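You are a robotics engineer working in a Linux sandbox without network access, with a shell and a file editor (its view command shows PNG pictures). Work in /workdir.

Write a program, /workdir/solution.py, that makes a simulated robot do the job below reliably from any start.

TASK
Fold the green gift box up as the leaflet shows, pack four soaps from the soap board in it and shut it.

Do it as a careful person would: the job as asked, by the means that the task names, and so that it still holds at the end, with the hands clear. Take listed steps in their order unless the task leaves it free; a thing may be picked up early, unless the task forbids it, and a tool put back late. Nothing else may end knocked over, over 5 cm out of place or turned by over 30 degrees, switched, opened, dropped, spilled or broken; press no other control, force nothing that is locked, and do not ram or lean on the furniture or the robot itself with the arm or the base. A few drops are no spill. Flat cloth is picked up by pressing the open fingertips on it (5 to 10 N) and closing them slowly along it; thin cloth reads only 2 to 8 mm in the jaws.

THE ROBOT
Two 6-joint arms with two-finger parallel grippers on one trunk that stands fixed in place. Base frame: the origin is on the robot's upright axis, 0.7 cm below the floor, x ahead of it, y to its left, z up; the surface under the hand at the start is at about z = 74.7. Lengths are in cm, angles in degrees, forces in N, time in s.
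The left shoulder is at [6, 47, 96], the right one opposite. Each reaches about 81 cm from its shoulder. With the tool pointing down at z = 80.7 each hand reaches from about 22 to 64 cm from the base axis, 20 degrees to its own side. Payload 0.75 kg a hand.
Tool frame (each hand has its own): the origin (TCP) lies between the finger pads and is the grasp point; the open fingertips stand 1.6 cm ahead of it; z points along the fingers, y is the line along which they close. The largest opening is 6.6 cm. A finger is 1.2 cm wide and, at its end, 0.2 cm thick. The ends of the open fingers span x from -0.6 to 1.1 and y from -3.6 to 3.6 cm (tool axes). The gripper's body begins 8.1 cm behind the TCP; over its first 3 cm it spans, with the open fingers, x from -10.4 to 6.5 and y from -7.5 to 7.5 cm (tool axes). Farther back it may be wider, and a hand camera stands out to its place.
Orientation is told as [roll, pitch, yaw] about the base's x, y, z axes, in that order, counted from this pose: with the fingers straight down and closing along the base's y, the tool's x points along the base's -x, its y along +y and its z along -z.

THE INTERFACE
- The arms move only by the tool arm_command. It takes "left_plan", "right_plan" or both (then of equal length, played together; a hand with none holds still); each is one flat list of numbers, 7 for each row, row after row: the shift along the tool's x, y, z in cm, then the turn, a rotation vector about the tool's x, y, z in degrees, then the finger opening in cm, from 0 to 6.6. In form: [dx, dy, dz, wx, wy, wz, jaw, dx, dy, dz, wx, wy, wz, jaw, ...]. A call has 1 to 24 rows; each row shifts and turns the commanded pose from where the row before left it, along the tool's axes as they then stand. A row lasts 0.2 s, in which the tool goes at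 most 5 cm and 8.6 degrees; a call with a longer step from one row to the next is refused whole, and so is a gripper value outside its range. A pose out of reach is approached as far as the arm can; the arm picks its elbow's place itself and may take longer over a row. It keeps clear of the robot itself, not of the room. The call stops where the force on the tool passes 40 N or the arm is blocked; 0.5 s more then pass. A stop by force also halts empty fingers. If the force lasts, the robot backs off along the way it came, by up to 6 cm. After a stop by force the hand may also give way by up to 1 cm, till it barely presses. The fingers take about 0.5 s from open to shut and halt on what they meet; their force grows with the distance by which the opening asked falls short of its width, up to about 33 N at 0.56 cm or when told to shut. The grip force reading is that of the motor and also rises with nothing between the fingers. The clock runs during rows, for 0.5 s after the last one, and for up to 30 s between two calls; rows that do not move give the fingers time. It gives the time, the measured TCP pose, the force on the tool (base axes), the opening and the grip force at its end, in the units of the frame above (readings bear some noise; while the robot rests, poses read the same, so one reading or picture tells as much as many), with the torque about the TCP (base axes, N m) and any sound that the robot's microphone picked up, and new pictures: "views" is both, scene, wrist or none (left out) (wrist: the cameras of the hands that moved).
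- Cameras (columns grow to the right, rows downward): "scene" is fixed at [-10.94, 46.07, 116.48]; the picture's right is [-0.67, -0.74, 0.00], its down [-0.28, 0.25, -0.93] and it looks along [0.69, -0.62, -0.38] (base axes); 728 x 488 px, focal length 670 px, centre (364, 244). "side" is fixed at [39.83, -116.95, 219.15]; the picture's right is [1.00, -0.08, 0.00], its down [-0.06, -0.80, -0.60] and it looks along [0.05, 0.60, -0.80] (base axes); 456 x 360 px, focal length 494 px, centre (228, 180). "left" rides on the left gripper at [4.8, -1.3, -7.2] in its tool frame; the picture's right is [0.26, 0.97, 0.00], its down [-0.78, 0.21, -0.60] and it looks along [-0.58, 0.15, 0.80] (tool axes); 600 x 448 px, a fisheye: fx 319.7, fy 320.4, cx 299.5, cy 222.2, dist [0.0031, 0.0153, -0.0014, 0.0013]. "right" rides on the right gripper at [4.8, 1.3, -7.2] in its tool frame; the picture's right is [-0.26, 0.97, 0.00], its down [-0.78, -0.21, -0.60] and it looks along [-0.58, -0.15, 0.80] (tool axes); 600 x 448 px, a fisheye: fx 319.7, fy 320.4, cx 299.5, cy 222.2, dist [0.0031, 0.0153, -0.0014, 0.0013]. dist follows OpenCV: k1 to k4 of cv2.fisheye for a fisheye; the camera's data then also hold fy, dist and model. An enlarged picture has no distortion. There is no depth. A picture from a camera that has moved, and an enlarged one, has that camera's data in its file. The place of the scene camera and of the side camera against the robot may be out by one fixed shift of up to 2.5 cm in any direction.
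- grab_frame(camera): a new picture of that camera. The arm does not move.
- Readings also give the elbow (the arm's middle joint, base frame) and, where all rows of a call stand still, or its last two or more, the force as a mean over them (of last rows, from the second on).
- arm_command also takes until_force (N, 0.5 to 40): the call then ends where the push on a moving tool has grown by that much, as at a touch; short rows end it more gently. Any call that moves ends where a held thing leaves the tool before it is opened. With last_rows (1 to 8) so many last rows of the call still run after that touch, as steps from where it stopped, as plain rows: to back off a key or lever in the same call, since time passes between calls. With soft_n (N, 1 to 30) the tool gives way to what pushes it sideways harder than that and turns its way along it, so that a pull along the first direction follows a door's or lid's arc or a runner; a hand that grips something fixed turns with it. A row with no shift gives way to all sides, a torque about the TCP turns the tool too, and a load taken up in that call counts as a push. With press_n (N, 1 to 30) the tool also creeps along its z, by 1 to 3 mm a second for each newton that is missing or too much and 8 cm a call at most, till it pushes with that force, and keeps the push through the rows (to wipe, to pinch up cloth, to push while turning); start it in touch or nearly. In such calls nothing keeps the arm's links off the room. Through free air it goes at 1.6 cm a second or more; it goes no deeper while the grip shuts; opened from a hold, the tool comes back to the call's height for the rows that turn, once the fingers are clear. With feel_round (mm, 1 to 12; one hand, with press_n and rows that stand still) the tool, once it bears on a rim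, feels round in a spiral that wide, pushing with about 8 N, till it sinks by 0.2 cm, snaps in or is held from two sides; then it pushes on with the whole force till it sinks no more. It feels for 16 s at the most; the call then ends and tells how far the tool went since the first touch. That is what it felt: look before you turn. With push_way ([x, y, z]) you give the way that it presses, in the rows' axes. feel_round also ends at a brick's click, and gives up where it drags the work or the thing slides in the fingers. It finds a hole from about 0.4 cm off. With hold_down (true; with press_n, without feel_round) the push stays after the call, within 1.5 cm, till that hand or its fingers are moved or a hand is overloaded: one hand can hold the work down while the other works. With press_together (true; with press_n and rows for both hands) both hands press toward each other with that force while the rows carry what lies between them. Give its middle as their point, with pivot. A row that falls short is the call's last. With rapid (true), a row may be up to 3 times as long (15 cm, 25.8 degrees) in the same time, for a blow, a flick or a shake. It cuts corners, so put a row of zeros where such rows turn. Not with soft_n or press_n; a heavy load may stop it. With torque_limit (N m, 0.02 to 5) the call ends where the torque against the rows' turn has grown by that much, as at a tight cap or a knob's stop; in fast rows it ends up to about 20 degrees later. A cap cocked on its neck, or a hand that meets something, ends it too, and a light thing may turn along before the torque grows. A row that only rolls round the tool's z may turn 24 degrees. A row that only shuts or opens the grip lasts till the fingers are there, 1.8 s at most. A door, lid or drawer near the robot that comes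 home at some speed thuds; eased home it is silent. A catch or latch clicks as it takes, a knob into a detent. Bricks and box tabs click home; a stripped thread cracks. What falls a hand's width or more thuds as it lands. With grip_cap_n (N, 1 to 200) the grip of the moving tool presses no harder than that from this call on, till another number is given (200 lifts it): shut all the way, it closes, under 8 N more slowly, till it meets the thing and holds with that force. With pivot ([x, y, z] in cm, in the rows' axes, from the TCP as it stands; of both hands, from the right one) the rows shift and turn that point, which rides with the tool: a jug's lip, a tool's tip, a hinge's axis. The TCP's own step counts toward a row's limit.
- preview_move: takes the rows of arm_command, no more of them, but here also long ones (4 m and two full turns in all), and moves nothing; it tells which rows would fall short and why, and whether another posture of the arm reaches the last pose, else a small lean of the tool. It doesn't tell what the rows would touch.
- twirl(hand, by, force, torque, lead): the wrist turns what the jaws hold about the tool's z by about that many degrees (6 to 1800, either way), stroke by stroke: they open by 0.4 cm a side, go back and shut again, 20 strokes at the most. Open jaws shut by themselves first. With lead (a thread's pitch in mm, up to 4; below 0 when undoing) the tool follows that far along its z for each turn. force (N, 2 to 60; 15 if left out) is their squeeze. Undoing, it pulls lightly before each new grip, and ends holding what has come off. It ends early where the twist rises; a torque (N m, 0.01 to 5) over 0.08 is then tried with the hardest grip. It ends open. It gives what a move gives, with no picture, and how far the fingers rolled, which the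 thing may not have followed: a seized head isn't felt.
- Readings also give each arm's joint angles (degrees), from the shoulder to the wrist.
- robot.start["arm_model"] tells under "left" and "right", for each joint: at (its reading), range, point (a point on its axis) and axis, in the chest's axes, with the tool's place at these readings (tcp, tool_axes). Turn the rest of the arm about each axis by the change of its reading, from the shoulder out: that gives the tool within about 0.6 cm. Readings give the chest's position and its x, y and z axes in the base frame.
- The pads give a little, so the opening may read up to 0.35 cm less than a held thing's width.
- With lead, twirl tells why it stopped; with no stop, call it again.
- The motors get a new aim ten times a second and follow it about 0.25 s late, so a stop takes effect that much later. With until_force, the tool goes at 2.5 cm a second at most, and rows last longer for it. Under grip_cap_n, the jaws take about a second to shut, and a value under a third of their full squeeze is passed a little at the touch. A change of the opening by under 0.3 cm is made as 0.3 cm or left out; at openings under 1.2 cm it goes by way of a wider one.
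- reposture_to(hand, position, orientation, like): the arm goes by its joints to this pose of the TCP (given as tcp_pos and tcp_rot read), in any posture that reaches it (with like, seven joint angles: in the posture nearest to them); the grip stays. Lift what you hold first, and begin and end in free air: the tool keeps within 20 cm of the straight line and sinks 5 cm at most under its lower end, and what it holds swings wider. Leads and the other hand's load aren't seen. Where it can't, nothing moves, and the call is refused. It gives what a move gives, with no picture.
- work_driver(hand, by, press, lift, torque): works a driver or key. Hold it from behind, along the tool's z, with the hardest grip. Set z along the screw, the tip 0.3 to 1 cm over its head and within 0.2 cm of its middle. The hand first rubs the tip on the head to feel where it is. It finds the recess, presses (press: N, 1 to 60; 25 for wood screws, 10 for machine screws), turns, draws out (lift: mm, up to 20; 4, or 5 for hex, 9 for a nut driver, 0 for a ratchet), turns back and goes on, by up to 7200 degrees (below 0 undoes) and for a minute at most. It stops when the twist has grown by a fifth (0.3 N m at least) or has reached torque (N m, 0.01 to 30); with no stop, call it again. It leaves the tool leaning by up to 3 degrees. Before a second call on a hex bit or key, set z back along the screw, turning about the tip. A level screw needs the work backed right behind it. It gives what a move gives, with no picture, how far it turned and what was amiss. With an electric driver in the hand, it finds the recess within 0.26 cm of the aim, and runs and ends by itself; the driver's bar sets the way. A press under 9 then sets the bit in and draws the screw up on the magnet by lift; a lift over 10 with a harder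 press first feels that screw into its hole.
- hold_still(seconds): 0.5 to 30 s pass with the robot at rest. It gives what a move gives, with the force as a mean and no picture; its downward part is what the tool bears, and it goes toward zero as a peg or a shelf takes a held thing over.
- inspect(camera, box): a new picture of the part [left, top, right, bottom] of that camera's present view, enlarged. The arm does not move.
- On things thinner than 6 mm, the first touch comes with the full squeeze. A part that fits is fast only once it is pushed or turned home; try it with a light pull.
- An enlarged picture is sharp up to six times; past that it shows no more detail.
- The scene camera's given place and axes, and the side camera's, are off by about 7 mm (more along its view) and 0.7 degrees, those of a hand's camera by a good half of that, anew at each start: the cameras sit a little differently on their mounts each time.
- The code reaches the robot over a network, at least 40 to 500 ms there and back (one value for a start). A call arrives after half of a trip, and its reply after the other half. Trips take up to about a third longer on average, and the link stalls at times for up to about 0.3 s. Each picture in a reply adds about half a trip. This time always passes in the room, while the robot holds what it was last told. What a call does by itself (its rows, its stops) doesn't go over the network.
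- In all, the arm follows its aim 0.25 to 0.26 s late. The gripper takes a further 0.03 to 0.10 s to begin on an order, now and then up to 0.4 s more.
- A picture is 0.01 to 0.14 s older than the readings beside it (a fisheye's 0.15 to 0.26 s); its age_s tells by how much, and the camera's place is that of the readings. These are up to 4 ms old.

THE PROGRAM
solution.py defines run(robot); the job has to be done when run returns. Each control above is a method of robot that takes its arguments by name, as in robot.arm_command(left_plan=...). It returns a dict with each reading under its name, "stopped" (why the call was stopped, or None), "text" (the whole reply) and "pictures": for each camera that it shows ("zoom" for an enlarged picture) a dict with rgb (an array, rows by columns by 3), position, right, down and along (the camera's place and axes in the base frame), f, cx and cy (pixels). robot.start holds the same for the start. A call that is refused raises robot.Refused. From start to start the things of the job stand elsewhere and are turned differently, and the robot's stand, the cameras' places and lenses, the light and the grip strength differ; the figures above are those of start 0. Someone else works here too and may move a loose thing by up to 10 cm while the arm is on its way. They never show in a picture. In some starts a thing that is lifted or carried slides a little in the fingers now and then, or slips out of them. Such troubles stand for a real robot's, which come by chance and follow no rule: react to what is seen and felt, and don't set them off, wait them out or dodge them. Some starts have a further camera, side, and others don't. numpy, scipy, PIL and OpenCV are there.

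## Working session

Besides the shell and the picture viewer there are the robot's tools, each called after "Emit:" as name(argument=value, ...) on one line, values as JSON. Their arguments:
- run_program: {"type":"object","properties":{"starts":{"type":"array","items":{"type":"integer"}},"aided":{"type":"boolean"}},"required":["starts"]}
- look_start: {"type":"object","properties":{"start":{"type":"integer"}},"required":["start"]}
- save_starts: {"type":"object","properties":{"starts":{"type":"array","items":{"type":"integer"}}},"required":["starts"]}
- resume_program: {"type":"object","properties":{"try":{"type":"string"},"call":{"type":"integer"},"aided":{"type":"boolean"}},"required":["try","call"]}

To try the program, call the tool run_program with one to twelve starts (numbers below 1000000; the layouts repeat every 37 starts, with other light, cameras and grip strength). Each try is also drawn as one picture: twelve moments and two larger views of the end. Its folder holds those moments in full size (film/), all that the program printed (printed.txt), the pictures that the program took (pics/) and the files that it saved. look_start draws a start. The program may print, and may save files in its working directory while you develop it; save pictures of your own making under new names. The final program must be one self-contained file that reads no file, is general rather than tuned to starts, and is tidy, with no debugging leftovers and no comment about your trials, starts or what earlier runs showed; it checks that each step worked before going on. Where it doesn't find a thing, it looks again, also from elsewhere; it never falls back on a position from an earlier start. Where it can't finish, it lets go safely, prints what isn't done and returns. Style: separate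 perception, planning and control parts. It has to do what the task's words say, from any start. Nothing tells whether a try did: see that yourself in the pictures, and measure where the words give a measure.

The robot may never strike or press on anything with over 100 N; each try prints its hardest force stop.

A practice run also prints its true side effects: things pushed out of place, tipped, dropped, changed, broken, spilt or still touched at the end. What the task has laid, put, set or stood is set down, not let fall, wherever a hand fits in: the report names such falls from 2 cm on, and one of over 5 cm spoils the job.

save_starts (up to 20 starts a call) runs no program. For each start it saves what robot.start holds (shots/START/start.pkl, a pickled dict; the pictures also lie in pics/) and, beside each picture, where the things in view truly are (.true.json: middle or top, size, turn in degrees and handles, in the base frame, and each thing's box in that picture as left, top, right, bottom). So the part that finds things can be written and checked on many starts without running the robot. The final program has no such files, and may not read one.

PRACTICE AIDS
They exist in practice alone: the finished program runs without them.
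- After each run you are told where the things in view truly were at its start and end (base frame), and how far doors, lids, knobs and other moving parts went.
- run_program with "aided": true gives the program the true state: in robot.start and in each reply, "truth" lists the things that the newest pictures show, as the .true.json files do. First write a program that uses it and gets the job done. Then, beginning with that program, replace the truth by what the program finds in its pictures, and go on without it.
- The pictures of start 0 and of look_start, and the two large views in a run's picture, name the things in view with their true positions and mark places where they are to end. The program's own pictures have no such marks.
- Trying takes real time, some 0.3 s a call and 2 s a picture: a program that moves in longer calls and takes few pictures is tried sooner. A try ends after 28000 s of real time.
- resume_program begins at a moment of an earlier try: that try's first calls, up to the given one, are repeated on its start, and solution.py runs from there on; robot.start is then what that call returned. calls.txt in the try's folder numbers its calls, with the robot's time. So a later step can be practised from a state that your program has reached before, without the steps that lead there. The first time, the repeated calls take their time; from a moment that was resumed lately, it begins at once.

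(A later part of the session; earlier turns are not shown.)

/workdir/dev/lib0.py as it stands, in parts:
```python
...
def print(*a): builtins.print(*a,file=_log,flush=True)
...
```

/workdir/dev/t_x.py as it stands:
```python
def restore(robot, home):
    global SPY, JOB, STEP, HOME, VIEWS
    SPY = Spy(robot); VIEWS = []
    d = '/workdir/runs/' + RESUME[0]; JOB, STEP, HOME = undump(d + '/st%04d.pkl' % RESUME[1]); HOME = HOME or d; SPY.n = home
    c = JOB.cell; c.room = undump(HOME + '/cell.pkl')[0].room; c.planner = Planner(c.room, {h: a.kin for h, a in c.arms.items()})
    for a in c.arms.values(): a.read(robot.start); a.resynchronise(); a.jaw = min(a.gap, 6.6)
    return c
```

View /workdir/pics/m.png

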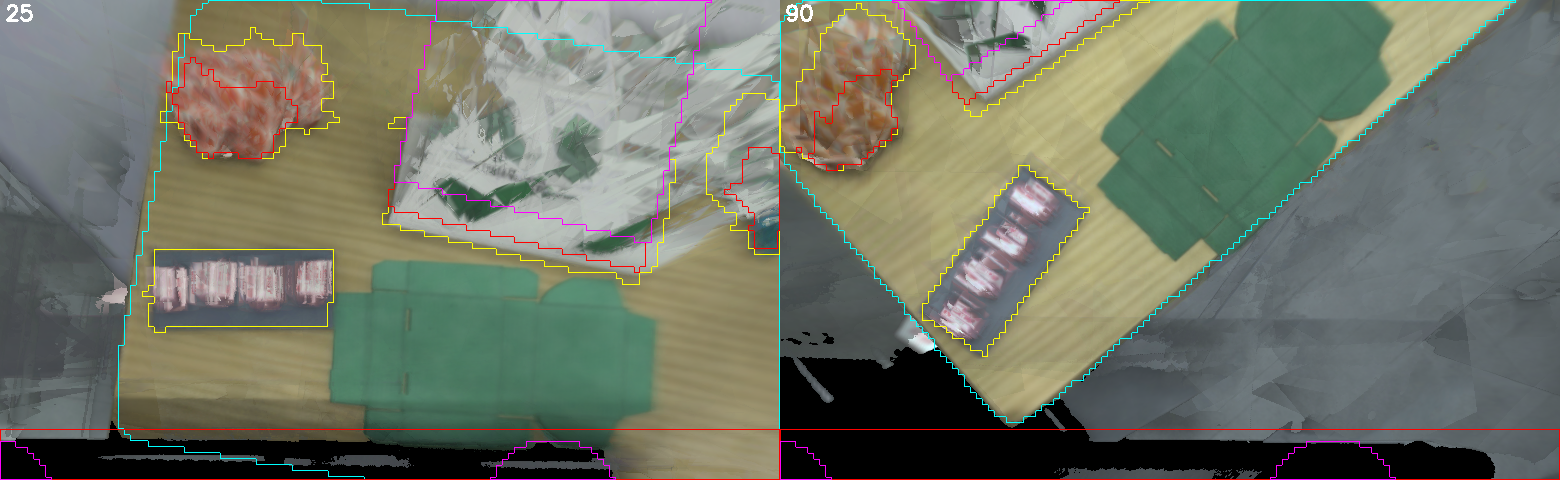

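```bash
cd /workdir && cat b.sh && ./b.sh && wc -l solution.py && diff <(cat old/final_104.py) solution.py; python3 -c "import random; print(random.SystemRandom().sample(range(20000,1000000),12))"; df -h /workdir | tail -1
```

```text
#!/bin/bash
# ./b.sh dev/t_x.py : dev build;  ./b.sh : final build
cd /workdir; if [ $# -gt 0 ]; then cat src/*.py dev/wrap.py "$@" > solution.py; else cat src/*.py > solution.py; fi; python3 -m py_compile solution.py && python3 -c "import solution"
2474 solution.py
1051a1052,1064
> def standing_up(way):
>     """Open a tilted hand and turn it upright about its lower fingertip before it leaves, which frees a tip that has dug in."""
>     R, finger = way.pose[:3, :3], -np.sign(way.pose[2, 1])
>     point, tilt = apply(way.pose, [0.25, finger * way.jaw / 2, TIP]), np.degrees(np.arcsin(abs(R[2, 1])))
> 
>     def tilted(angle, jaw=WIDE, push=0.0):
>         return touch(leaning(-finger * R[:, 1] * [1, 1, 0], tilt - min(tilt, angle)) @ R, point, finger, jaw, -EZ * push)
> 
>     return [Phase([tilted(tilt, way.jaw, 1), tilted(tilt, push=1)], 0.25),
>             Phase([tilted(angle, push=3) for angle in np.linspace(tilt, 8, 5)], 1),
>             Phase([raised(tilted(8), 1), raised(tilted(5), 8)], touching=False)]
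> 
> 
1058d1070
<     The hand turns upright before it leaves, which frees a fingertip that has dug in.
1096,1099c1108,1111
<         phases += [Phase([way(end, gap(end) + 0.4, push=5)], 0.2)]
<     return phases + [Phase([way(end, phases[-1].ways[-1].jaw, push=1), way(end, push=1)], 0.25),
<                      Phase([way(t, push=3) for t in np.linspace(end, 8, 5)], 1),
<                      Phase([way(8, height=1), way(5, height=8)], touching=False)]
---
>         loose = way(end, gap(end) + 0.4, push=5)
>         eased = phases[-1].ways[-1]._replace(wrench=loose.wrench)
>         phases += [Phase([between(eased, loose, t) for t in (0, 0.25, 0.5, 0.75, 1)], 0.2)]
>     return phases + standing_up(phases[-1].ways[-1])
2106a2119,2126
>     def finish_upright(self, hand, phases):
>         """Play a stroke that pins the card with one fingertip; if it is stopped, the hand still stands up before it leaves."""
>         for _ in range(2):
>             with suppress(Upset):
>                 return self.finish(hand, phases)
>             phases = standing_up(Way(self.arms[hand].pose, min(WIDE, self.arms[hand].gap)))
>         self.finish(hand, phases)
> 
2213c2233
<             self.cell.finish(move.hand, phases)
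---
>             self.cell.finish_upright(move.hand, phases)
[934716, 346164, 700271, 108984, 963756, 46104, 896238, 58359, 431220, 852269, 572900, 797408]
/dev/vda        252G   12G   71G  14% /
```

Emit:
run_program(starts=[934716,346164,700271,108984,963756,46104,896238,58359,431220,852269,572900,797408], aided=false)

```text
start 934716: the program ran to its end; ended at 2415 s after 1164 calls; force stops 0; side effects: none; picture: runs/108_start934716/film.png
truly, at the start (base frame, cm): green gift box middle [35.2, -16.0, 74.7], turned 163.0 degrees; soap middle [36.6, 11.9, 76.4], turned 102.0 degrees; green gift box inside top [35.1, -16.1, 74.9], turned 163.0 degrees; soap middle [58.5, 18.1, 76.4], turned 106.0 degrees; soap middle [51.3, 15.5, 76.4], turned 101.0 degrees; soap middle [43.7, 14.5, 76.4], turned 105.0 degrees; soap board middle [47.5, 15.0, 75.0], turned 104.0 degrees; green gift box right side middle [23.3, -12.3, 74.7], turned to 0.0 degrees (shut 90.0, open 0.0); green gift box back wall middle [32.0, -26.4, 74.7], turned to -0.0 degrees (shut 90.0, open 0.0); green gift box front wall middle [38.4, -5.5, 74.7], turned to -0.0 degrees (shut 90.0, open 0.0); green gift box right back ear middle [20.2, -22.6, 74.7], turned to 0.0 degrees (shut 90.0, open 0.0); green gift box inner wall middle [40.2, 0.3, 74.7], turned to -0.0 degrees (shut 90.0, open 0.0); green gift box right front ear middle [26.5, -2.0, 74.7], turned to -0.0 degrees (shut 90.0, open 0.0); green gift box wall top middle [39.3, -2.6, 74.7], turned to -0.0 degrees (shut 90.0, open 0.0); green gift box left side middle [47.1, -19.6, 74.7], turned to 0.0 degrees (shut 90.0, open 0.0); green gift box left back ear middle [43.9, -29.9, 74.7], turned to 0.0 degrees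 (shut 90.0, open 0.0)
truly, at the end (base frame, cm): green gift box inside top [40.8, -5.3, 74.9], turned 163.0 degrees; gift box leaflet middle [64.8, -40.8, 87.8], turned -117.0 degrees; green gift box back wall middle [38.4, -13.0, 77.5], turned to 87.8 degrees (shut 90.0, open 0.0)
truly, parts that move: green gift box right side turns from 90 (shut) to 0 (open) degrees: 0 at the start, 0 to 154.3 on the way, 89.7 at the end; green gift box back wall turns from 90 (shut) to 0 (open) degrees: -0 at the start, -1.5 to 90.5 on the way, 87.8 at the end; green gift box front wall turns from 90 (shut) to 0 (open) degrees: -0 at the start, -1.4 to 90.5 on the way, 89.5 at the end; green gift box right back ear turns from 90 (shut) to 0 (open) degrees: 0 at the start, -49.3 to 137.5 on the way, 89.5 at the end; green gift box inner wall turns from 90 (shut) to 0 (open) degrees: -0 at the start, -0 to 124.9 on the way, 96 at the end; green gift box right front ear turns from 90 (shut) to 0 (open) degrees: -0 at the start, -49 to 142.3 on the way, 89.6 at the end; green gift box wall top turns from 90 (shut) to 0 (open) degrees: -0 at the start, -0.2 to 85.5 on the way, 83.2 at the end; green gift box left side turns from 90 (shut) to 0 (open) degrees: 0 at the start, 0 to 148.3 on the way, 91.4 at the end

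start 346164: the program ran to its end; ended at 2489 s after 1120 calls; force stops 0; side effects: none; picture: runs/108_start346164/film.png
truly, at the start (base frame, cm): green gift box middle [39.2, -27.7, 75.0], turned 150.0 degrees; soap middle [51.6, 6.0, 76.6], turned -140.0 degrees; green gift box inside top [39.1, -27.9, 75.1], turned 150.0 degrees; soap middle [42.0, 17.8, 76.6], turned -139.0 degrees; soap middle [57.0, 0.7, 76.6], turned -143.0 degrees; soap middle [47.4, 12.4, 76.6], turned -144.0 degrees; soap board middle [49.5, 9.2, 75.2], turned -141.0 degrees; green gift box right side middle [28.4, -21.5, 75.0], turned to -0.0 degrees (shut 90.0, open 0.0); green gift box front wall middle [44.7, -18.3, 75.0], turned to -0.0 degrees (shut 90.0, open 0.0); green gift box right front ear middle [33.9, -12.2, 75.0], turned to -0.0 degrees (shut 90.0, open 0.0); green gift box wall top middle [46.2, -15.6, 75.0], turned to -0.0 degrees (shut 90.0, open 0.0); green gift box inner wall middle [47.8, -13.0, 75.0], turned to -0.0 degrees (shut 90.0, open 0.0); green gift box back wall middle [33.6, -37.2, 75.0], turned to -0.0 degrees (shut 90.0, open 0.0); green gift box right back ear middle [23.0, -30.8, 75.0], turned to 0.0 degrees (shut 90.0, open 0.0); green gift box left side middle [49.9, -34.0, 75.0], turned to -0.0 degrees (shut 90.0, open 0.0); green gift box left front ear middle [55.3, -24.7, 75.0], turned to -0.0 degrees (shut 90.0, open 0.0)
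truly, at the end (base frame, cm): green gift box middle [36.2, -14.6, 75.0], turned 174.0 degrees; green gift box inside top [36.2, -14.8, 75.1], turned 174.0 degrees; green gift box back wall middle [35.4, -22.9, 77.7], turned to 87.8 degrees (shut 90.0, open 0.0); green gift box lid middle [36.1, -15.4, 80.2], turned to 94.0 degrees (shut 90.0, open 0.0); green gift box right lid wing middle [27.0, -14.2, 78.1], turned to 92.0 degrees (shut 90.0, open 0.0); green gift box right side middle [26.6, -13.7, 77.7], turned to 89.7 degrees (shut 90.0, open 0.0); green gift box left side middle [45.8, -15.6, 77.7], turned to 89.7 degrees (shut 90.0, open 0.0)
truly, parts that move: green gift box right side turns from 90 (shut) to 0 (open) degrees: -0 at the start, -0 to 147.5 on the way, 89.7 at the end; green gift box front wall turns from 90 (shut) to 0 (open) degrees: -0 at the start, -1.4 to 90.4 on the way, 89.7 at the end; green gift box right front ear turns from 90 (shut) to 0 (open) degrees: -0 at the start, -26.4 to 143.1 on the way, 89.6 at the end; green gift box wall top turns from 90 (shut) to 0 (open) degrees: -0 at the start, -0.2 to 81.2 on the way, 76.2 at the end; green gift box inner wall turns from 90 (shut) to 0 (open) degrees: -0 at the start, -0 to 130.2 on the way, 102.8 at the end; green gift box back wall turns from 90 (shut) to 0 (open) degrees: -0 at the start, -2.1 to 90.5 on the way, 87.8 at the end; green gift box right back ear turns from 90 (shut) to 0 (open) degrees: 0 at the start, -26.6 to 140.4 on the way, 92.6 at the end; green gift box left side turns from 90 (shut) to 0 (open) degrees: -0 at the start, -0 to 146.1 on the way, 89.7 at the end

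start 700271: the program ran to its end; ended at 2429 s after 1224 calls; force stops 0; side effects: none; picture: runs/108_start700271/film.png
truly, at the start (base frame, cm): green gift box middle [36.2, -20.9, 74.4], turned 148.0 degrees; soap middle [54.6, 5.6, 76.0], turned 30.0 degrees; green gift box inside top [36.1, -21.0, 74.5], turned 148.0 degrees; soap middle [47.5, 19.1, 76.0], turned 29.0 degrees; soap middle [50.4, 12.0, 76.0], turned 25.0 degrees; soap middle [43.3, 25.4, 76.0], turned 26.0 degrees; green gift box right side middle [25.6, -14.3, 74.4], turned to -0.0 degrees (shut 90.0, open 0.0); green gift box right front ear middle [31.3, -5.2, 74.4], turned to -0.0 degrees (shut 90.0, open 0.0); soap board middle [48.9, 15.5, 74.6], turned 28.0 degrees; green gift box front wall middle [42.0, -11.6, 74.4], turned to -0.0 degrees (shut 90.0, open 0.0); green gift box right back ear middle [20.0, -23.5, 74.4], turned to 0.0 degrees (shut 90.0, open 0.0); green gift box wall top middle [43.6, -9.0, 74.4], turned to -0.0 degrees (shut 90.0, open 0.0); green gift box inner wall middle [45.2, -6.4, 74.4], turned to -0.0 degrees (shut 90.0, open 0.0); green gift box back wall middle [30.4, -30.2, 74.4], turned to -0.0 degrees (shut 90.0, open 0.0); green gift box left side middle [46.7, -27.4, 74.4], turned to -0.0 degrees (shut 90.0, open 0.0); green gift box left front ear middle [52.4, -18.3, 74.4], turned to -0.0 degrees (shut 90.0, open 0.0)
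truly, at the end (base frame, cm): green gift box middle [40.9, -8.2, 74.4], turned 156.0 degrees; green gift box inside top [40.8, -8.3, 74.5], turned 156.0 degrees; green gift box back wall middle [37.6, -15.6, 77.1], turned to 89.6 degrees (shut 90.0, open 0.0)
truly, parts that move: green gift box right side turns from 90 (shut) to 0 (open) degrees: -0 at the start, -0 to 151.4 on the way, 89.5 at the end; green gift box right front ear turns from 90 (shut) to 0 (open) degrees: -0 at the start, -39 to 147.3 on the way, 89.6 at the end; green gift box front wall turns from 90 (shut) to 0 (open) degrees: -0 at the start, -1.2 to 90.5 on the way, 89.6 at the end; green gift box right back ear turns from 90 (shut) to 0 (open) degrees: 0 at the start, -39.3 to 147.8 on the way, 89.6 at the end; green gift box wall top turns from 90 (shut) to 0 (open) degrees: -0 at the start, -0.2 to 83.4 on the way, 79.2 at the end; green gift box inner wall turns from 90 (shut) to 0 (open) degrees: -0 at the start, -0 to 125.9 on the way, 100 at the end; green gift box back wall turns from 90 (shut) to 0 (open) degrees: -0 at the start, -1.5 to 90.5 on the way, 89.6 at the end; green gift box left side turns from 90 (shut) to 0 (open) degrees: -0 at the start, -0 to 150.9 on the way, 89.5 at the end

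start 108984: the program ran to its end; ended at 2348 s after 1096 calls; force stops 0; side effects: none; picture: runs/108_start108984/film.png
truly, at the start (base frame, cm): green gift box middle [46.5, -9.1, 73.8], turned -172.0 degrees; soap middle [39.2, 24.8, 75.5], turned 114.0 degrees; green gift box inside top [46.5, -9.3, 74.0], turned -172.0 degrees; soap middle [46.5, 27.0, 75.5], turned 110.0 degrees; soap middle [53.2, 30.6, 75.5], turned 115.0 degrees; soap middle [32.5, 21.1, 75.5], turned 111.0 degrees; green gift box right front ear middle [32.7, -0.3, 73.8], turned to -0.0 degrees (shut 90.0, open 0.0); green gift box right side middle [34.2, -10.9, 73.8], turned to 0.0 degrees (shut 90.0, open 0.0); soap board middle [42.9, 25.9, 74.1], turned 113.0 degrees; green gift box front wall middle [44.9, 1.7, 73.8], turned to -0.0 degrees (shut 90.0, open 0.0); green gift box right back ear middle [35.7, -21.5, 73.8], turned to 0.0 degrees (shut 90.0, open 0.0); green gift box wall top middle [44.5, 4.7, 73.8], turned to -0.0 degrees (shut 90.0, open 0.0); green gift box inner wall middle [44.0, 7.7, 73.8], turned to -0.0 degrees (shut 90.0, open 0.0); green gift box back wall middle [48.0, -19.9, 73.8], turned to -0.0 degrees (shut 90.0, open 0.0); green gift box right lid wing middle [38.4, -32.2, 73.8], turned to 0.0 degrees (shut 90.0, open 0.0); green gift box left front ear middle [57.2, 3.3, 73.8], turned to -0.0 degrees (shut 90.0, open 0.0)
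truly, at the end (base frame, cm): green gift box inside top [38.7, -11.1, 74.0], turned -163.0 degrees; green gift box right back ear middle [34.4, -20.4, 76.6], turned to 89.5 degrees (shut 90.0, open 0.0); soap board middle [42.9, 25.9, 74.1], turned 113.0 degrees; green gift box back wall middle [41.0, -18.9, 76.6], turned to 87.8 degrees (shut 90.0, open 0.0); green gift box right lid wing middle [30.2, -13.9, 77.0], turned to 96.9 degrees (shut 90.0, open 0.0); green gift box right side middle [29.4, -13.7, 76.6], turned to 89.7 degrees (shut 90.0, open 0.0); green gift box lid middle [38.9, -11.6, 79.1], turned to 93.7 degrees (shut 90.0, open 0.0)
truly, parts that move: green gift box right front ear turns from 90 (shut) to 0 (open) degrees: -0 at the start, -31.9 to 141.5 on the way, 89.6 at the end; green gift box right side turns from 90 (shut) to 0 (open) degrees: 0 at the start, 0 to 149.4 on the way, 89.7 at the end; green gift box front wall turns from 90 (shut) to 0 (open) degrees: -0 at the start, -0.9 to 90.5 on the way, 89.6 at the end; green gift box right back ear turns from 90 (shut) to 0 (open) degrees: 0 at the start, -32.3 to 150.9 on the way, 89.5 at the end; green gift box wall top turns from 90 (shut) to 0 (open) degrees: -0 at the start, -0.2 to 81.5 on the way, 77.3 at the end; green gift box inner wall turns from 90 (shut) to 0 (open) degrees: -0 at the start, -0 to 127 on the way, 101.8 at the end; green gift box back wall turns from 90 (shut) to 0 (open) degrees: -0 at the start, -2 to 90.5 on the way, 87.8 at the end; green gift box right lid wing turns from 90 (shut) to 0 (open) degrees: 0 at the start, 0 to 164 on the way, 96.9 at the end

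start 963756: the program ran to its end; ended at 2394 s after 1231 calls; force stops 0; side effects: none; picture: runs/108_start963756/film.png
truly, at the start (base frame, cm): green gift box middle [32.0, -27.3, 73.5], turned 161.0 degrees; soap middle [52.8, 3.5, 75.1], turned -141.0 degrees; green gift box inside top [31.9, -27.4, 73.6], turned 161.0 degrees; soap middle [43.5, 15.5, 75.1], turned -140.0 degrees; soap middle [58.1, -2.0, 75.1], turned -144.0 degrees; soap middle [48.8, 10.0, 75.1], turned -145.0 degrees; green gift box left side middle [43.8, -31.2, 73.5], turned to 0.0 degrees (shut 90.0, open 0.0); green gift box left front ear middle [47.2, -21.0, 73.5], turned to -0.0 degrees (shut 90.0, open 0.0); green gift box front wall middle [35.5, -16.9, 73.5], turned to -0.0 degrees (shut 90.0, open 0.0); green gift box left back ear middle [40.3, -41.4, 73.5], turned to 0.0 degrees (shut 90.0, open 0.0); green gift box back wall middle [28.5, -37.6, 73.5], turned to -0.0 degrees (shut 90.0, open 0.0); green gift box wall top middle [36.5, -14.0, 73.5], turned to -0.0 degrees (shut 90.0, open 0.0); green gift box inner wall middle [37.5, -11.1, 73.5], turned to -0.0 degrees (shut 90.0, open 0.0); gift box leaflet middle [65.2, -44.6, 86.6], turned -105.0 degrees; green gift box right side middle [20.2, -23.3, 73.5], turned to -0.0 degrees (shut 90.0, open 0.0); green gift box right front ear middle [23.7, -13.1, 73.5], turned to -0.0 degrees (shut 90.0, open 0.0)
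truly, at the end (base frame, cm): green gift box middle [38.5, -15.6, 73.5], turned 165.0 degrees; green gift box inside top [38.4, -15.8, 73.6], turned 165.0 degrees; green gift box back wall middle [36.3, -23.6, 76.2], turned to 87.8 degrees (shut 90.0, open 0.0); green gift box lid middle [38.3, -16.3, 78.8], turned to 93.6 degrees (shut 90.0, open 0.0); gift box leaflet middle [65.2, -44.6, 86.6], turned -105.0 degrees; green gift box right lid wing middle [29.8, -13.7, 76.7], turned to 98.1 degrees (shut 90.0, open 0.0); green gift box left side middle [47.8, -18.2, 76.2], turned to 89.7 degrees (shut 90.0, open 0.0); green gift box right side middle [29.2, -13.1, 76.2], turned to 90.2 degrees (shut 90.0, open 0.0)
truly, parts that move: green gift box left side turns from 90 (shut) to 0 (open) degrees: 0 at the start, 0 to 149.3 on the way, 89.7 at the end; green gift box left front ear turns from 90 (shut) to 0 (open) degrees: -0 at the start, -31.3 to 142.3 on the way, 89.6 at the end; green gift box front wall turns from 90 (shut) to 0 (open) degrees: -0 at the start, -1.8 to 90.4 on the way, 89.7 at the end; green gift box left back ear turns from 90 (shut) to 0 (open) degrees: 0 at the start, -31.7 to 146.5 on the way, 91 at the end; green gift box back wall turns from 90 (shut) to 0 (open) degrees: -0 at the start, -1.6 to 90.5 on the way, 87.8 at the end; green gift box wall top turns from 90 (shut) to 0 (open) degrees: -0 at the start, -0.2 to 80.8 on the way, 76.5 at the end; green gift box inner wall turns from 90 (shut) to 0 (open) degrees: -0 at the start, -0 to 129 on the way, 102.6 at the end; green gift box right side turns from 90 (shut) to 0 (open) degrees: -0 at the start, -0 to 154.2 on the way, 90.2 at the end

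start 46104: the program ran to its end; ended at 2109 s after 1015 calls; force stops 0; side effects: none; picture: runs/108_start46104/film.png
truly, at the start (base frame, cm): green gift box middle [47.7, -25.2, 74.8], turned 161.0 degrees; soap middle [46.4, 15.9, 76.4], turned -77.0 degrees; green gift box inside top [47.6, -25.4, 74.9], turned 161.0 degrees; soap middle [31.6, 12.7, 76.4], turned -76.0 degrees; soap middle [38.9, 15.1, 76.4], turned -81.0 degrees; soap middle [53.7, 18.3, 76.4], turned -80.0 degrees; green gift box right side middle [36.0, -21.2, 74.8], turned to 0.0 degrees (shut 90.0, open 0.0); green gift box right front ear middle [39.5, -11.0, 74.8], turned to -0.0 degrees (shut 90.0, open 0.0); green gift box right back ear middle [32.5, -31.3, 74.8], turned to 0.0 degrees (shut 90.0, open 0.0); green gift box front wall middle [51.3, -14.9, 74.8], turned to -0.0 degrees (shut 90.0, open 0.0); green gift box back wall middle [44.1, -35.5, 74.8], turned to -0.0 degrees (shut 90.0, open 0.0); green gift box wall top middle [52.3, -12.0, 74.8], turned to -0.0 degrees (shut 90.0, open 0.0); soap board middle [42.7, 15.5, 75.0], turned -78.0 degrees; green gift box inner wall middle [53.2, -9.1, 74.8], turned to -0.0 degrees (shut 90.0, open 0.0); green gift box left side middle [59.4, -29.3, 74.8], turned to 0.0 degrees (shut 90.0, open 0.0); green gift box right lid wing middle [29.9, -42.0, 74.8], turned to 0.0 degrees (shut 90.0, open 0.0)
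truly, at the end (base frame, cm): green gift box inside top [36.4, -16.5, 74.9], turned 162.0 degrees; green gift box back wall middle [34.0, -24.2, 77.5], turned to 87.8 degrees (shut 90.0, open 0.0); green gift box lid middle [36.3, -17.0, 80.1], turned to 93.7 degrees (shut 90.0, open 0.0); green gift box left side middle [45.7, -19.2, 77.5], turned to 89.7 degrees (shut 90.0, open 0.0); green gift box right lid wing middle [27.6, -13.9, 77.9], turned to 89.3 degrees (shut 90.0, open 0.0); green gift box right side middle [27.3, -13.4, 77.5], turned to 89.7 degrees (shut 90.0, open 0.0)
truly, parts that move: green gift box right side turns from 90 (shut) to 0 (open) degrees: 0 at the start, 0 to 152.7 on the way, 89.7 at the end; green gift box right front ear turns from 90 (shut) to 0 (open) degrees: -0 at the start, -43.9 to 139.7 on the way, 89.6 at the end; green gift box right back ear turns from 90 (shut) to 0 (open) degrees: 0 at the start, -44.2 to 137.8 on the way, 89.5 at the end; green gift box front wall turns from 90 (shut) to 0 (open) degrees: -0 at the start, -3.7 to 90.5 on the way, 89.6 at the end; green gift box back wall turns from 90 (shut) to 0 (open) degrees: -0 at the start, -2.1 to 90.4 on the way, 87.8 at the end; green gift box wall top turns from 90 (shut) to 0 (open) degrees: -0 at the start, -0.1 to 81.5 on the way, 79 at the end; green gift box inner wall turns from 90 (shut) to 0 (open) degrees: -0 at the start, -0 to 126.4 on the way, 100.1 at the end; green gift box left side turns from 90 (shut) to 0 (open) degrees: 0 at the start, 0 to 148.3 on the way, 89.7 at the end

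start 896238: the program ran to its end; ended at 2243 s after 1064 calls; force stops 0; side effects: none; picture: runs/108_start896238/film.png
truly, at the start (base frame, cm): green gift box middle [43.8, -15.7, 74.3], turned -172.0 degrees; soap middle [29.9, 9.2, 75.9], turned -66.0 degrees; green gift box inside top [43.9, -15.8, 74.4], turned -172.0 degrees; soap middle [43.9, 14.9, 75.9], turned -67.0 degrees; soap middle [50.7, 18.5, 75.9], turned -70.0 degrees; soap middle [36.6, 12.8, 75.9], turned -71.0 degrees; soap board middle [40.3, 13.8, 74.5], turned -68.0 degrees; green gift box right side middle [31.5, -17.4, 74.3], turned to 0.0 degrees (shut 90.0, open 0.0); green gift box right front ear middle [30.1, -6.7, 74.3], turned to -0.0 degrees (shut 90.0, open 0.0); green gift box front wall middle [42.3, -4.8, 74.3], turned to -0.0 degrees (shut 90.0, open 0.0); green gift box wall top middle [41.9, -1.8, 74.3], turned to -0.0 degrees (shut 90.0, open 0.0); green gift box right back ear middle [33.0, -28.0, 74.3], turned to 0.0 degrees (shut 90.0, open 0.0); green gift box inner wall middle [41.5, 1.2, 74.3], turned to -0.0 degrees (shut 90.0, open 0.0); green gift box back wall middle [45.3, -26.5, 74.3], turned to -0.0 degrees (shut 90.0, open 0.0); green gift box left side middle [56.1, -14.0, 74.3], turned to 0.0 degrees (shut 90.0, open 0.0); green gift box left front ear middle [54.6, -3.3, 74.3], turned to -0.0 degrees (shut 90.0, open 0.0)
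truly, at the end (base frame, cm): green gift box middle [43.1, -17.5, 74.3], turned -169.0 degrees; green gift box inside top [43.1, -17.7, 74.4], turned -169.0 degrees; green gift box right back ear middle [37.9, -26.5, 77.1], turned to 89.5 degrees (shut 90.0, open 0.0); green gift box back wall middle [44.6, -25.6, 77.1], turned to 87.9 degrees (shut 90.0, open 0.0); green gift box right lid wing middle [34.4, -19.6, 77.4], turned to 97.5 degrees (shut 90.0, open 0.0); green gift box right side middle [33.6, -19.3, 77.1], turned to 89.6 degrees (shut 90.0, open 0.0); green gift box lid middle [43.2, -18.2, 79.5], turned to 94.5 degrees (shut 90.0, open 0.0)
truly, parts that move: green gift box right side turns from 90 (shut) to 0 (open) degrees: 0 at the start, 0 to 143.6 on the way, 89.6 at the end; green gift box right front ear turns from 90 (shut) to 0 (open) degrees: -0 at the start, -19.7 to 142.2 on the way, 89.6 at the end; green gift box front wall turns from 90 (shut) to 0 (open) degrees: -0 at the start, -1.7 to 90.5 on the way, 89.6 at the end; green gift box wall top turns from 90 (shut) to 0 (open) degrees: -0 at the start, -0.1 to 80.3 on the way, 77.1 at the end; green gift box right back ear turns from 90 (shut) to 0 (open) degrees: 0 at the start, -19.7 to 149.5 on the way, 89.5 at the end; green gift box inner wall turns from 90 (shut) to 0 (open) degrees: -0 at the start, -0 to 122.5 on the way, 102 at the end; green gift box back wall turns from 90 (shut) to 0 (open) degrees: -0 at the start, -1.9 to 90.5 on the way, 87.9 at the end; green gift box left side turns from 90 (shut) to 0 (open) degrees: 0 at the start, 0 to 147.3 on the way, 89.6 at the end

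start 58359: the program ran to its end; ended at 2227 s after 1072 calls; force stops 0; side effects: none; picture: runs/108_start58359/film.png
truly, at the start (base frame, cm): green gift box middle [31.0, -22.9, 73.6], turned 172.0 degrees; soap middle [44.3, 7.9, 75.2], turned 52.0 degrees; green gift box inside top [31.0, -23.0, 73.7], turned 172.0 degrees; soap middle [38.5, 12.9, 75.2], turned 56.0 degrees; soap middle [51.0, 4.2, 75.2], turned 57.0 degrees; soap middle [31.8, 16.6, 75.2], turned 53.0 degrees; green gift box front wall middle [32.6, -12.0, 73.6], turned to -0.0 degrees (shut 90.0, open 0.0); green gift box wall top middle [33.0, -9.0, 73.6], turned to -0.0 degrees (shut 90.0, open 0.0); green gift box inner wall middle [33.4, -6.0, 73.6], turned to -0.0 degrees (shut 90.0, open 0.0); soap board middle [41.4, 10.4, 73.8], turned 55.0 degrees; green gift box right front ear middle [20.3, -10.4, 73.6], turned to -0.0 degrees (shut 90.0, open 0.0); green gift box right side middle [18.7, -21.1, 73.6], turned to -0.0 degrees (shut 90.0, open 0.0); green gift box left front ear middle [44.8, -14.0, 73.6], turned to -0.0 degrees (shut 90.0, open 0.0); green gift box left side middle [43.3, -24.6, 73.6], turned to 0.0 degrees (shut 90.0, open 0.0); green gift box back wall middle [29.5, -33.7, 73.6], turned to -0.0 degrees (shut 90.0, open 0.0); green gift box right back ear middle [17.2, -31.7, 73.6], turned to 0.0 degrees (shut 90.0, open 0.0)
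truly, at the end (base frame, cm): green gift box middle [32.4, -8.5, 73.6], turned -176.0 degrees; green gift box inside top [32.4, -8.7, 73.7], turned -176.0 degrees; green gift box right back ear middle [26.3, -16.9, 76.4], turned to 89.5 degrees (shut 90.0, open 0.0); green gift box back wall middle [33.0, -16.8, 76.4], turned to 87.7 degrees (shut 90.0, open 0.0); gift box leaflet middle [66.6, -35.2, 86.7], turned -86.0 degrees
truly, parts that move: green gift box front wall turns from 90 (shut) to 0 (open) degrees: -0 at the start, -1 to 90.5 on the way, 89.6 at the end; green gift box wall top turns from 90 (shut) to 0 (open) degrees: -0 at the start, -0.1 to 80.2 on the way, 76.9 at the end; green gift box inner wall turns from 90 (shut) to 0 (open) degrees: -0 at the start, -0 to 126.4 on the way, 102.2 at the end; green gift box right front ear turns from 90 (shut) to 0 (open) degrees: -0 at the start, -46.4 to 142.1 on the way, 89.6 at the end; green gift box right side turns from 90 (shut) to 0 (open) degrees: -0 at the start, -0 to 153.4 on the way, 89.6 at the end; green gift box left front ear turns from 90 (shut) to 0 (open) degrees: -0 at the start, -34.3 to 147.4 on the way, 89.6 at the end; green gift box left side turns from 90 (shut) to 0 (open) degrees: 0 at the start, 0 to 150.1 on the way, 89.6 at the end; green gift box back wall turns from 90 (shut) to 0 (open) degrees: -0 at the start, -2.6 to 90.5 on the way, 87.7 at the end

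start 431220: the program ran to its end; ended at 2172 s after 1094 calls; force stops 0; side effects: none; picture: runs/108_start431220/film.png
truly, at the start (base frame, cm): green gift box middle [35.2, -16.0, 73.3], turned 163.0 degrees; soap middle [36.6, 11.9, 75.0], turned 102.0 degrees; green gift box inside top [35.1, -16.1, 73.5], turned 163.0 degrees; soap middle [58.5, 18.1, 75.0], turned 106.0 degrees; soap middle [51.3, 15.5, 75.0], turned 101.0 degrees; soap middle [43.7, 14.5, 75.0], turned 105.0 degrees; green gift box front wall middle [38.4, -5.5, 73.3], turned to -0.0 degrees (shut 90.0, open 0.0); green gift box right side middle [23.3, -12.3, 73.3], turned to 0.0 degrees (shut 90.0, open 0.0); green gift box wall top middle [39.3, -2.6, 73.3], turned to -0.0 degrees (shut 90.0, open 0.0); green gift box right front ear middle [26.5, -2.0, 73.3], turned to -0.0 degrees (shut 90.0, open 0.0); green gift box back wall middle [32.0, -26.4, 73.3], turned to -0.0 degrees (shut 90.0, open 0.0); green gift box inner wall middle [40.2, 0.3, 73.3], turned to -0.0 degrees (shut 90.0, open 0.0); green gift box left side middle [47.1, -19.6, 73.3], turned to 0.0 degrees (shut 90.0, open 0.0); green gift box right back ear middle [20.2, -22.6, 73.3], turned to 0.0 degrees (shut 90.0, open 0.0); green gift box left front ear middle [50.2, -9.3, 73.3], turned to -0.0 degrees (shut 90.0, open 0.0); green gift box left back ear middle [43.9, -29.9, 73.3], turned to 0.0 degrees (shut 90.0, open 0.0)
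truly, at the end (base frame, cm): green gift box middle [36.8, -15.9, 73.3], turned 163.0 degrees; green gift box inside top [36.7, -16.0, 73.5], turned 163.0 degrees; green gift box back wall middle [34.4, -23.8, 76.1], turned to 87.8 degrees (shut 90.0, open 0.0); green gift box lid middle [36.6, -16.5, 78.7], turned to 93.3 degrees (shut 90.0, open 0.0); gift box leaflet middle [64.8, -40.8, 86.4], turned -117.0 degrees; green gift box left lid wing middle [45.2, -18.9, 76.5], turned to 97.1 degrees (shut 90.0, open 0.0); green gift box left side middle [46.0, -18.7, 76.1], turned to 89.5 degrees (shut 90.0, open 0.0); green gift box right lid wing middle [28.1, -13.6, 76.5], turned to 96.6 degrees (shut 90.0, open 0.0); green gift box right side middle [27.5, -13.0, 76.1], turned to 89.5 degrees (shut 90.0, open 0.0)
truly, parts that move: green gift box front wall turns from 90 (shut) to 0 (open) degrees: -0 at the start, -1.1 to 90.5 on the way, 89.6 at the end; green gift box right side turns from 90 (shut) to 0 (open) degrees: 0 at the start, 0 to 142.3 on the way, 89.5 at the end; green gift box wall top turns from 90 (shut) to 0 (open) degrees: -0 at the start, -0.1 to 82.4 on the way, 80.3 at the end; green gift box right front ear turns from 90 (shut) to 0 (open) degrees: -0 at the start, -12.9 to 144.3 on the way, 89.6 at the end; green gift box back wall turns from 90 (shut) to 0 (open) degrees: -0 at the start, -1.6 to 90.4 on the way, 87.8 at the end; green gift box inner wall turns from 90 (shut) to 0 (open) degrees: -0 at the start, -0 to 124.1 on the way, 98.9 at the end; green gift box left side turns from 90 (shut) to 0 (open) degrees: 0 at the start, 0 to 148.7 on the way, 89.5 at the end; green gift box right back ear turns from 90 (shut) to 0 (open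) degrees: 0 at the start, -13.1 to 148.4 on the way, 89.5 at the end

start 852269: the program ran to its end; ended at 2160 s after 1080 calls; force stops 0; side effects: none; picture: runs/108_start852269/film.png
truly, at the start (base frame, cm): green gift box middle [39.4, -22.2, 73.2], turned 161.0 degrees; soap middle [40.6, 8.6, 74.8], turned 102.0 degrees; green gift box inside top [39.4, -22.4, 73.3], turned 161.0 degrees; soap middle [48.2, 9.3, 74.8], turned 98.0 degrees; soap middle [33.3, 6.4, 74.8], turned 99.0 degrees; soap middle [55.5, 11.6, 74.8], turned 103.0 degrees; green gift box right side middle [27.7, -18.1, 73.2], turned to 0.0 degrees (shut 90.0, open 0.0); green gift box front wall middle [43.0, -11.9, 73.2], turned to -0.0 degrees (shut 90.0, open 0.0); green gift box back wall middle [35.9, -32.5, 73.2], turned to -0.0 degrees (shut 90.0, open 0.0); green gift box right front ear middle [31.2, -8.0, 73.2], turned to -0.0 degrees (shut 90.0, open 0.0); green gift box wall top middle [44.0, -8.9, 73.2], turned to -0.0 degrees (shut 90.0, open 0.0); green gift box right back ear middle [24.2, -28.3, 73.2], turned to 0.0 degrees (shut 90.0, open 0.0); green gift box left side middle [51.2, -26.2, 73.2], turned to 0.0 degrees (shut 90.0, open 0.0); green gift box inner wall middle [45.0, -6.1, 73.2], turned to -0.0 degrees (shut 90.0, open 0.0); soap board middle [44.4, 9.0, 73.4], turned 101.0 degrees; green gift box left front ear middle [54.7, -16.1, 73.2], turned to -0.0 degrees (shut 90.0, open 0.0)
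truly, at the end (base frame, cm): green gift box middle [37.6, -16.6, 73.2], turned 168.0 degrees; green gift box inside top [37.6, -16.8, 73.3], turned 168.0 degrees; green gift box back wall middle [35.9, -24.7, 75.9], turned to 87.8 degrees (shut 90.0, open 0.0); green gift box lid middle [37.5, -17.3, 78.4], turned to 94.0 degrees (shut 90.0, open 0.0); green gift box right lid wing middle [28.6, -15.1, 76.3], turned to 90.8 degrees (shut 90.0, open 0.0); green gift box right side middle [28.2, -14.5, 75.9], turned to 89.7 degrees (shut 90.0, open 0.0); green gift box left side middle [47.1, -18.7, 75.9], turned to 89.7 degrees (shut 90.0, open 0.0)
truly, parts that move: green gift box right side turns from 90 (shut) to 0 (open) degrees: 0 at the start, 0 to 160.7 on the way, 89.7 at the end; green gift box front wall turns from 90 (shut) to 0 (open) degrees: -0 at the start, -0.7 to 90.5 on the way, 89.6 at the end; green gift box back wall turns from 90 (shut) to 0 (open) degrees: -0 at the start, -2.2 to 90.5 on the way, 87.8 at the end; green gift box right front ear turns from 90 (shut) to 0 (open) degrees: -0 at the start, -71.2 to 140 on the way, 89.6 at the end; green gift box wall top turns from 90 (shut) to 0 (open) degrees: -0 at the start, -0.2 to 80.7 on the way, 78.8 at the end; green gift box right back ear turns from 90 (shut) to 0 (open) degrees: 0 at the start, -71.4 to 148.8 on the way, 89.5 at the end; green gift box left side turns from 90 (shut) to 0 (open) degrees: 0 at the start, 0 to 148.3 on the way, 89.7 at the end; green gift box inner wall turns from 90 (shut) to 0 (open) degrees: -0 at the start, -0 to 124.8 on the way, 100.4 at the end

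start 572900: the program ran to its end; ended at 2132 s after 1033 calls; force stops 2, the hardest at 40 N; side effects: none; picture: runs/108_start572900/film.png
truly, at the start (base frame, cm): green gift box middle [39.1, -27.8, 74.5], turned 150.0 degrees; soap middle [51.6, 6.0, 76.1], turned -140.0 degrees; green gift box inside top [39.1, -27.9, 74.6], turned 150.0 degrees; soap middle [42.0, 17.8, 76.1], turned -139.0 degrees; soap middle [57.0, 0.6, 76.1], turned -143.0 degrees; soap middle [47.4, 12.4, 76.1], turned -144.0 degrees; green gift box left side middle [49.9, -34.0, 74.5], turned to -0.0 degrees (shut 90.0, open 0.0); green gift box front wall middle [44.7, -18.3, 74.5], turned to -0.0 degrees (shut 90.0, open 0.0); green gift box left front ear middle [55.3, -24.7, 74.5], turned to -0.0 degrees (shut 90.0, open 0.0); green gift box back wall middle [33.6, -37.2, 74.5], turned to -0.0 degrees (shut 90.0, open 0.0); green gift box wall top middle [46.2, -15.7, 74.5], turned to -0.0 degrees (shut 90.0, open 0.0); green gift box left back ear middle [44.4, -43.3, 74.5], turned to 0.0 degrees (shut 90.0, open 0.0); green gift box inner wall middle [47.8, -13.0, 74.5], turned to -0.0 degrees (shut 90.0, open 0.0); green gift box right side middle [28.4, -21.5, 74.5], turned to -0.0 degrees (shut 90.0, open 0.0); soap board middle [49.5, 9.2, 74.7], turned -141.0 degrees; green gift box right front ear middle [33.9, -12.2, 74.5], turned to -0.0 degrees (shut 90.0, open 0.0)
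truly, at the end (base frame, cm): green gift box middle [34.7, -16.8, 74.5], turned 165.0 degrees; green gift box inside top [34.6, -16.9, 74.6], turned 165.0 degrees; green gift box back wall middle [32.6, -24.8, 77.2], turned to 87.8 degrees (shut 90.0, open 0.0); green gift box lid middle [34.5, -17.5, 79.7], turned to 94.1 degrees (shut 90.0, open 0.0); green gift box left side middle [44.0, -19.2, 77.2], turned to 89.7 degrees (shut 90.0, open 0.0); green gift box right lid wing middle [25.9, -14.9, 77.6], turned to 97.3 degrees (shut 90.0, open 0.0); green gift box right side middle [25.3, -14.3, 77.2], turned to 89.7 degrees (shut 90.0, open 0.0)
truly, parts that move: green gift box left side turns from 90 (shut) to 0 (open) degrees: -0 at the start, -0 to 141.7 on the way, 89.7 at the end; green gift box front wall turns from 90 (shut) to 0 (open) degrees: -0 at the start, -0.4 to 90.5 on the way, 89.5 at the end; green gift box left front ear turns from 90 (shut) to 0 (open) degrees: -0 at the start, -11.6 to 144.8 on the way, 89.6 at the end; green gift box back wall turns from 90 (shut) to 0 (open) degrees: -0 at the start, -1.5 to 90.5 on the way, 87.8 at the end; green gift box wall top turns from 90 (shut) to 0 (open) degrees: -0 at the start, -0.2 to 86.9 on the way, 86.7 at the end; green gift box left back ear turns from 90 (shut) to 0 (open) degrees: 0 at the start, -11.8 to 147.8 on the way, 90.6 at the end; green gift box inner wall turns from 90 (shut) to 0 (open) degrees: -0 at the start, -0 to 123.9 on the way, 92.5 at the end; green gift box right side turns from 90 (shut) to 0 (open) degrees: -0 at the start, -0 to 138.5 on the way, 89.7 at the end

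start 797408: the program ran to its end; ended at 2446 s after 1176 calls; force stops 0; side effects: none; picture: runs/108_start797408/film.png
truly, at the start (base frame, cm): green gift box middle [43.7, -24.4, 74.5], turned 143.0 degrees; soap middle [59.5, 9.3, 76.2], turned 42.0 degrees; green gift box inside top [43.6, -24.6, 74.7], turned 143.0 degrees; soap middle [54.0, 14.6, 76.2], turned 37.0 degrees; soap middle [44.2, 26.2, 76.2], turned 38.0 degrees; soap middle [49.7, 20.9, 76.2], turned 41.0 degrees; soap board middle [51.9, 17.7, 74.8], turned 40.0 degrees; green gift box right side middle [33.7, -17.0, 74.5], turned to 0.0 degrees (shut 90.0, open 0.0); green gift box right front ear middle [40.2, -8.4, 74.5], turned to -0.0 degrees (shut 90.0, open 0.0); green gift box right back ear middle [27.3, -25.7, 74.5], turned to 0.0 degrees (shut 90.0, open 0.0); green gift box front wall middle [50.2, -15.7, 74.5], turned to -0.0 degrees (shut 90.0, open 0.0); green gift box wall top middle [52.1, -13.2, 74.5], turned to -0.0 degrees (shut 90.0, open 0.0); green gift box inner wall middle [53.9, -10.7, 74.5], turned to -0.0 degrees (shut 90.0, open 0.0); green gift box back wall middle [37.2, -33.2, 74.5], turned to -0.0 degrees (shut 90.0, open 0.0); green gift box right lid wing middle [21.7, -35.1, 74.5], turned to 0.0 degrees (shut 90.0, open 0.0); green gift box left side middle [53.7, -31.8, 74.5], turned to -0.0 degrees (shut 90.0, open 0.0)
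truly, at the end (base frame, cm): green gift box inside top [41.6, -6.8, 74.7], turned 153.0 degrees; green gift box back wall middle [38.0, -14.1, 77.3], turned to 88.1 degrees (shut 90.0, open 0.0)
truly, parts that move: green gift box right side turns from 90 (shut) to 0 (open) degrees: 0 at the start, 0 to 151.7 on the way, 89.6 at the end; green gift box right front ear turns from 90 (shut) to 0 (open) degrees: -0 at the start, -40.2 to 140.9 on the way, 89.6 at the end; green gift box right back ear turns from 90 (shut) to 0 (open) degrees: 0 at the start, -40.5 to 146.2 on the way, 89.5 at the end; green gift box front wall turns from 90 (shut) to 0 (open) degrees: -0 at the start, -1 to 90.5 on the way, 89.6 at the end; green gift box wall top turns from 90 (shut) to 0 (open) degrees: -0 at the start, -0.1 to 80.3 on the way, 79.8 at the end; green gift box inner wall turns from 90 (shut) to 0 (open) degrees: -0 at the start, -0 to 125.3 on the way, 99.3 at the end; green gift box back wall turns from 90 (shut) to 0 (open) degrees: -0 at the start, -2.1 to 90.5 on the way, 88.1 at the end; green gift box right lid wing turns from 90 (shut) to 0 (open) degrees: 0 at the start, 0 to 164.7 on the way, 98.4 at the end
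```

```bash
cd /workdir && cp solution.py old/final_108.py && cp -r src old/src_108; for d in runs/108_*; do echo "== $d"; cat $d/printed.txt | head -8; grep -c . $d/calls.txt; done; cat dev/ends.py; timeout 200 python3 dev/ends.py 108; ls runs/108_start700271/film
```

```text
== runs/108_start108984
1096
== runs/108_start346164
1120
== runs/108_start431220
1094
== runs/108_start46104
1015
== runs/108_start572900
1033
== runs/108_start58359
1072
== runs/108_start700271
1224
== runs/108_start797408
1176
== runs/108_start852269
1080
== runs/108_start896238
1064
== runs/108_start934716
1164
== runs/108_start963756
1231
import glob,sys,cv2,numpy as np
ims=[]
for d in sorted(glob.glob('/workdir/runs/%s_*'%sys.argv[1])):
    f=sorted(glob.glob(d+'/pics/*scene.png'),key=lambda f:int(f.split('/')[-1].split('_')[0]))
    im=cv2.resize(cv2.imread(f[-1]),(400,268),interpolation=cv2.INTER_AREA);cv2.putText(im,d.split('start')[-1]+' '+f[-1].split('/')[-1][:4],(5,262),0,.6,(0,0,255),2);ims.append(im)
while len(ims)%4: ims.append(0*ims[0])
cv2.imwrite('/workdir/pics/m.png',np.vstack([np.hstack(ims[i:i+4]) for i in range(0,len(ims),4)]))
00_0s.png
01_915s.png
02_1275s.png
03_1473s.png
04_1586s.png
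05_1753s.png
06_2143s.png
07_2180s.png
08_2217s.png
09_2251s.png
10_2318s.png
11_2429s.png
```

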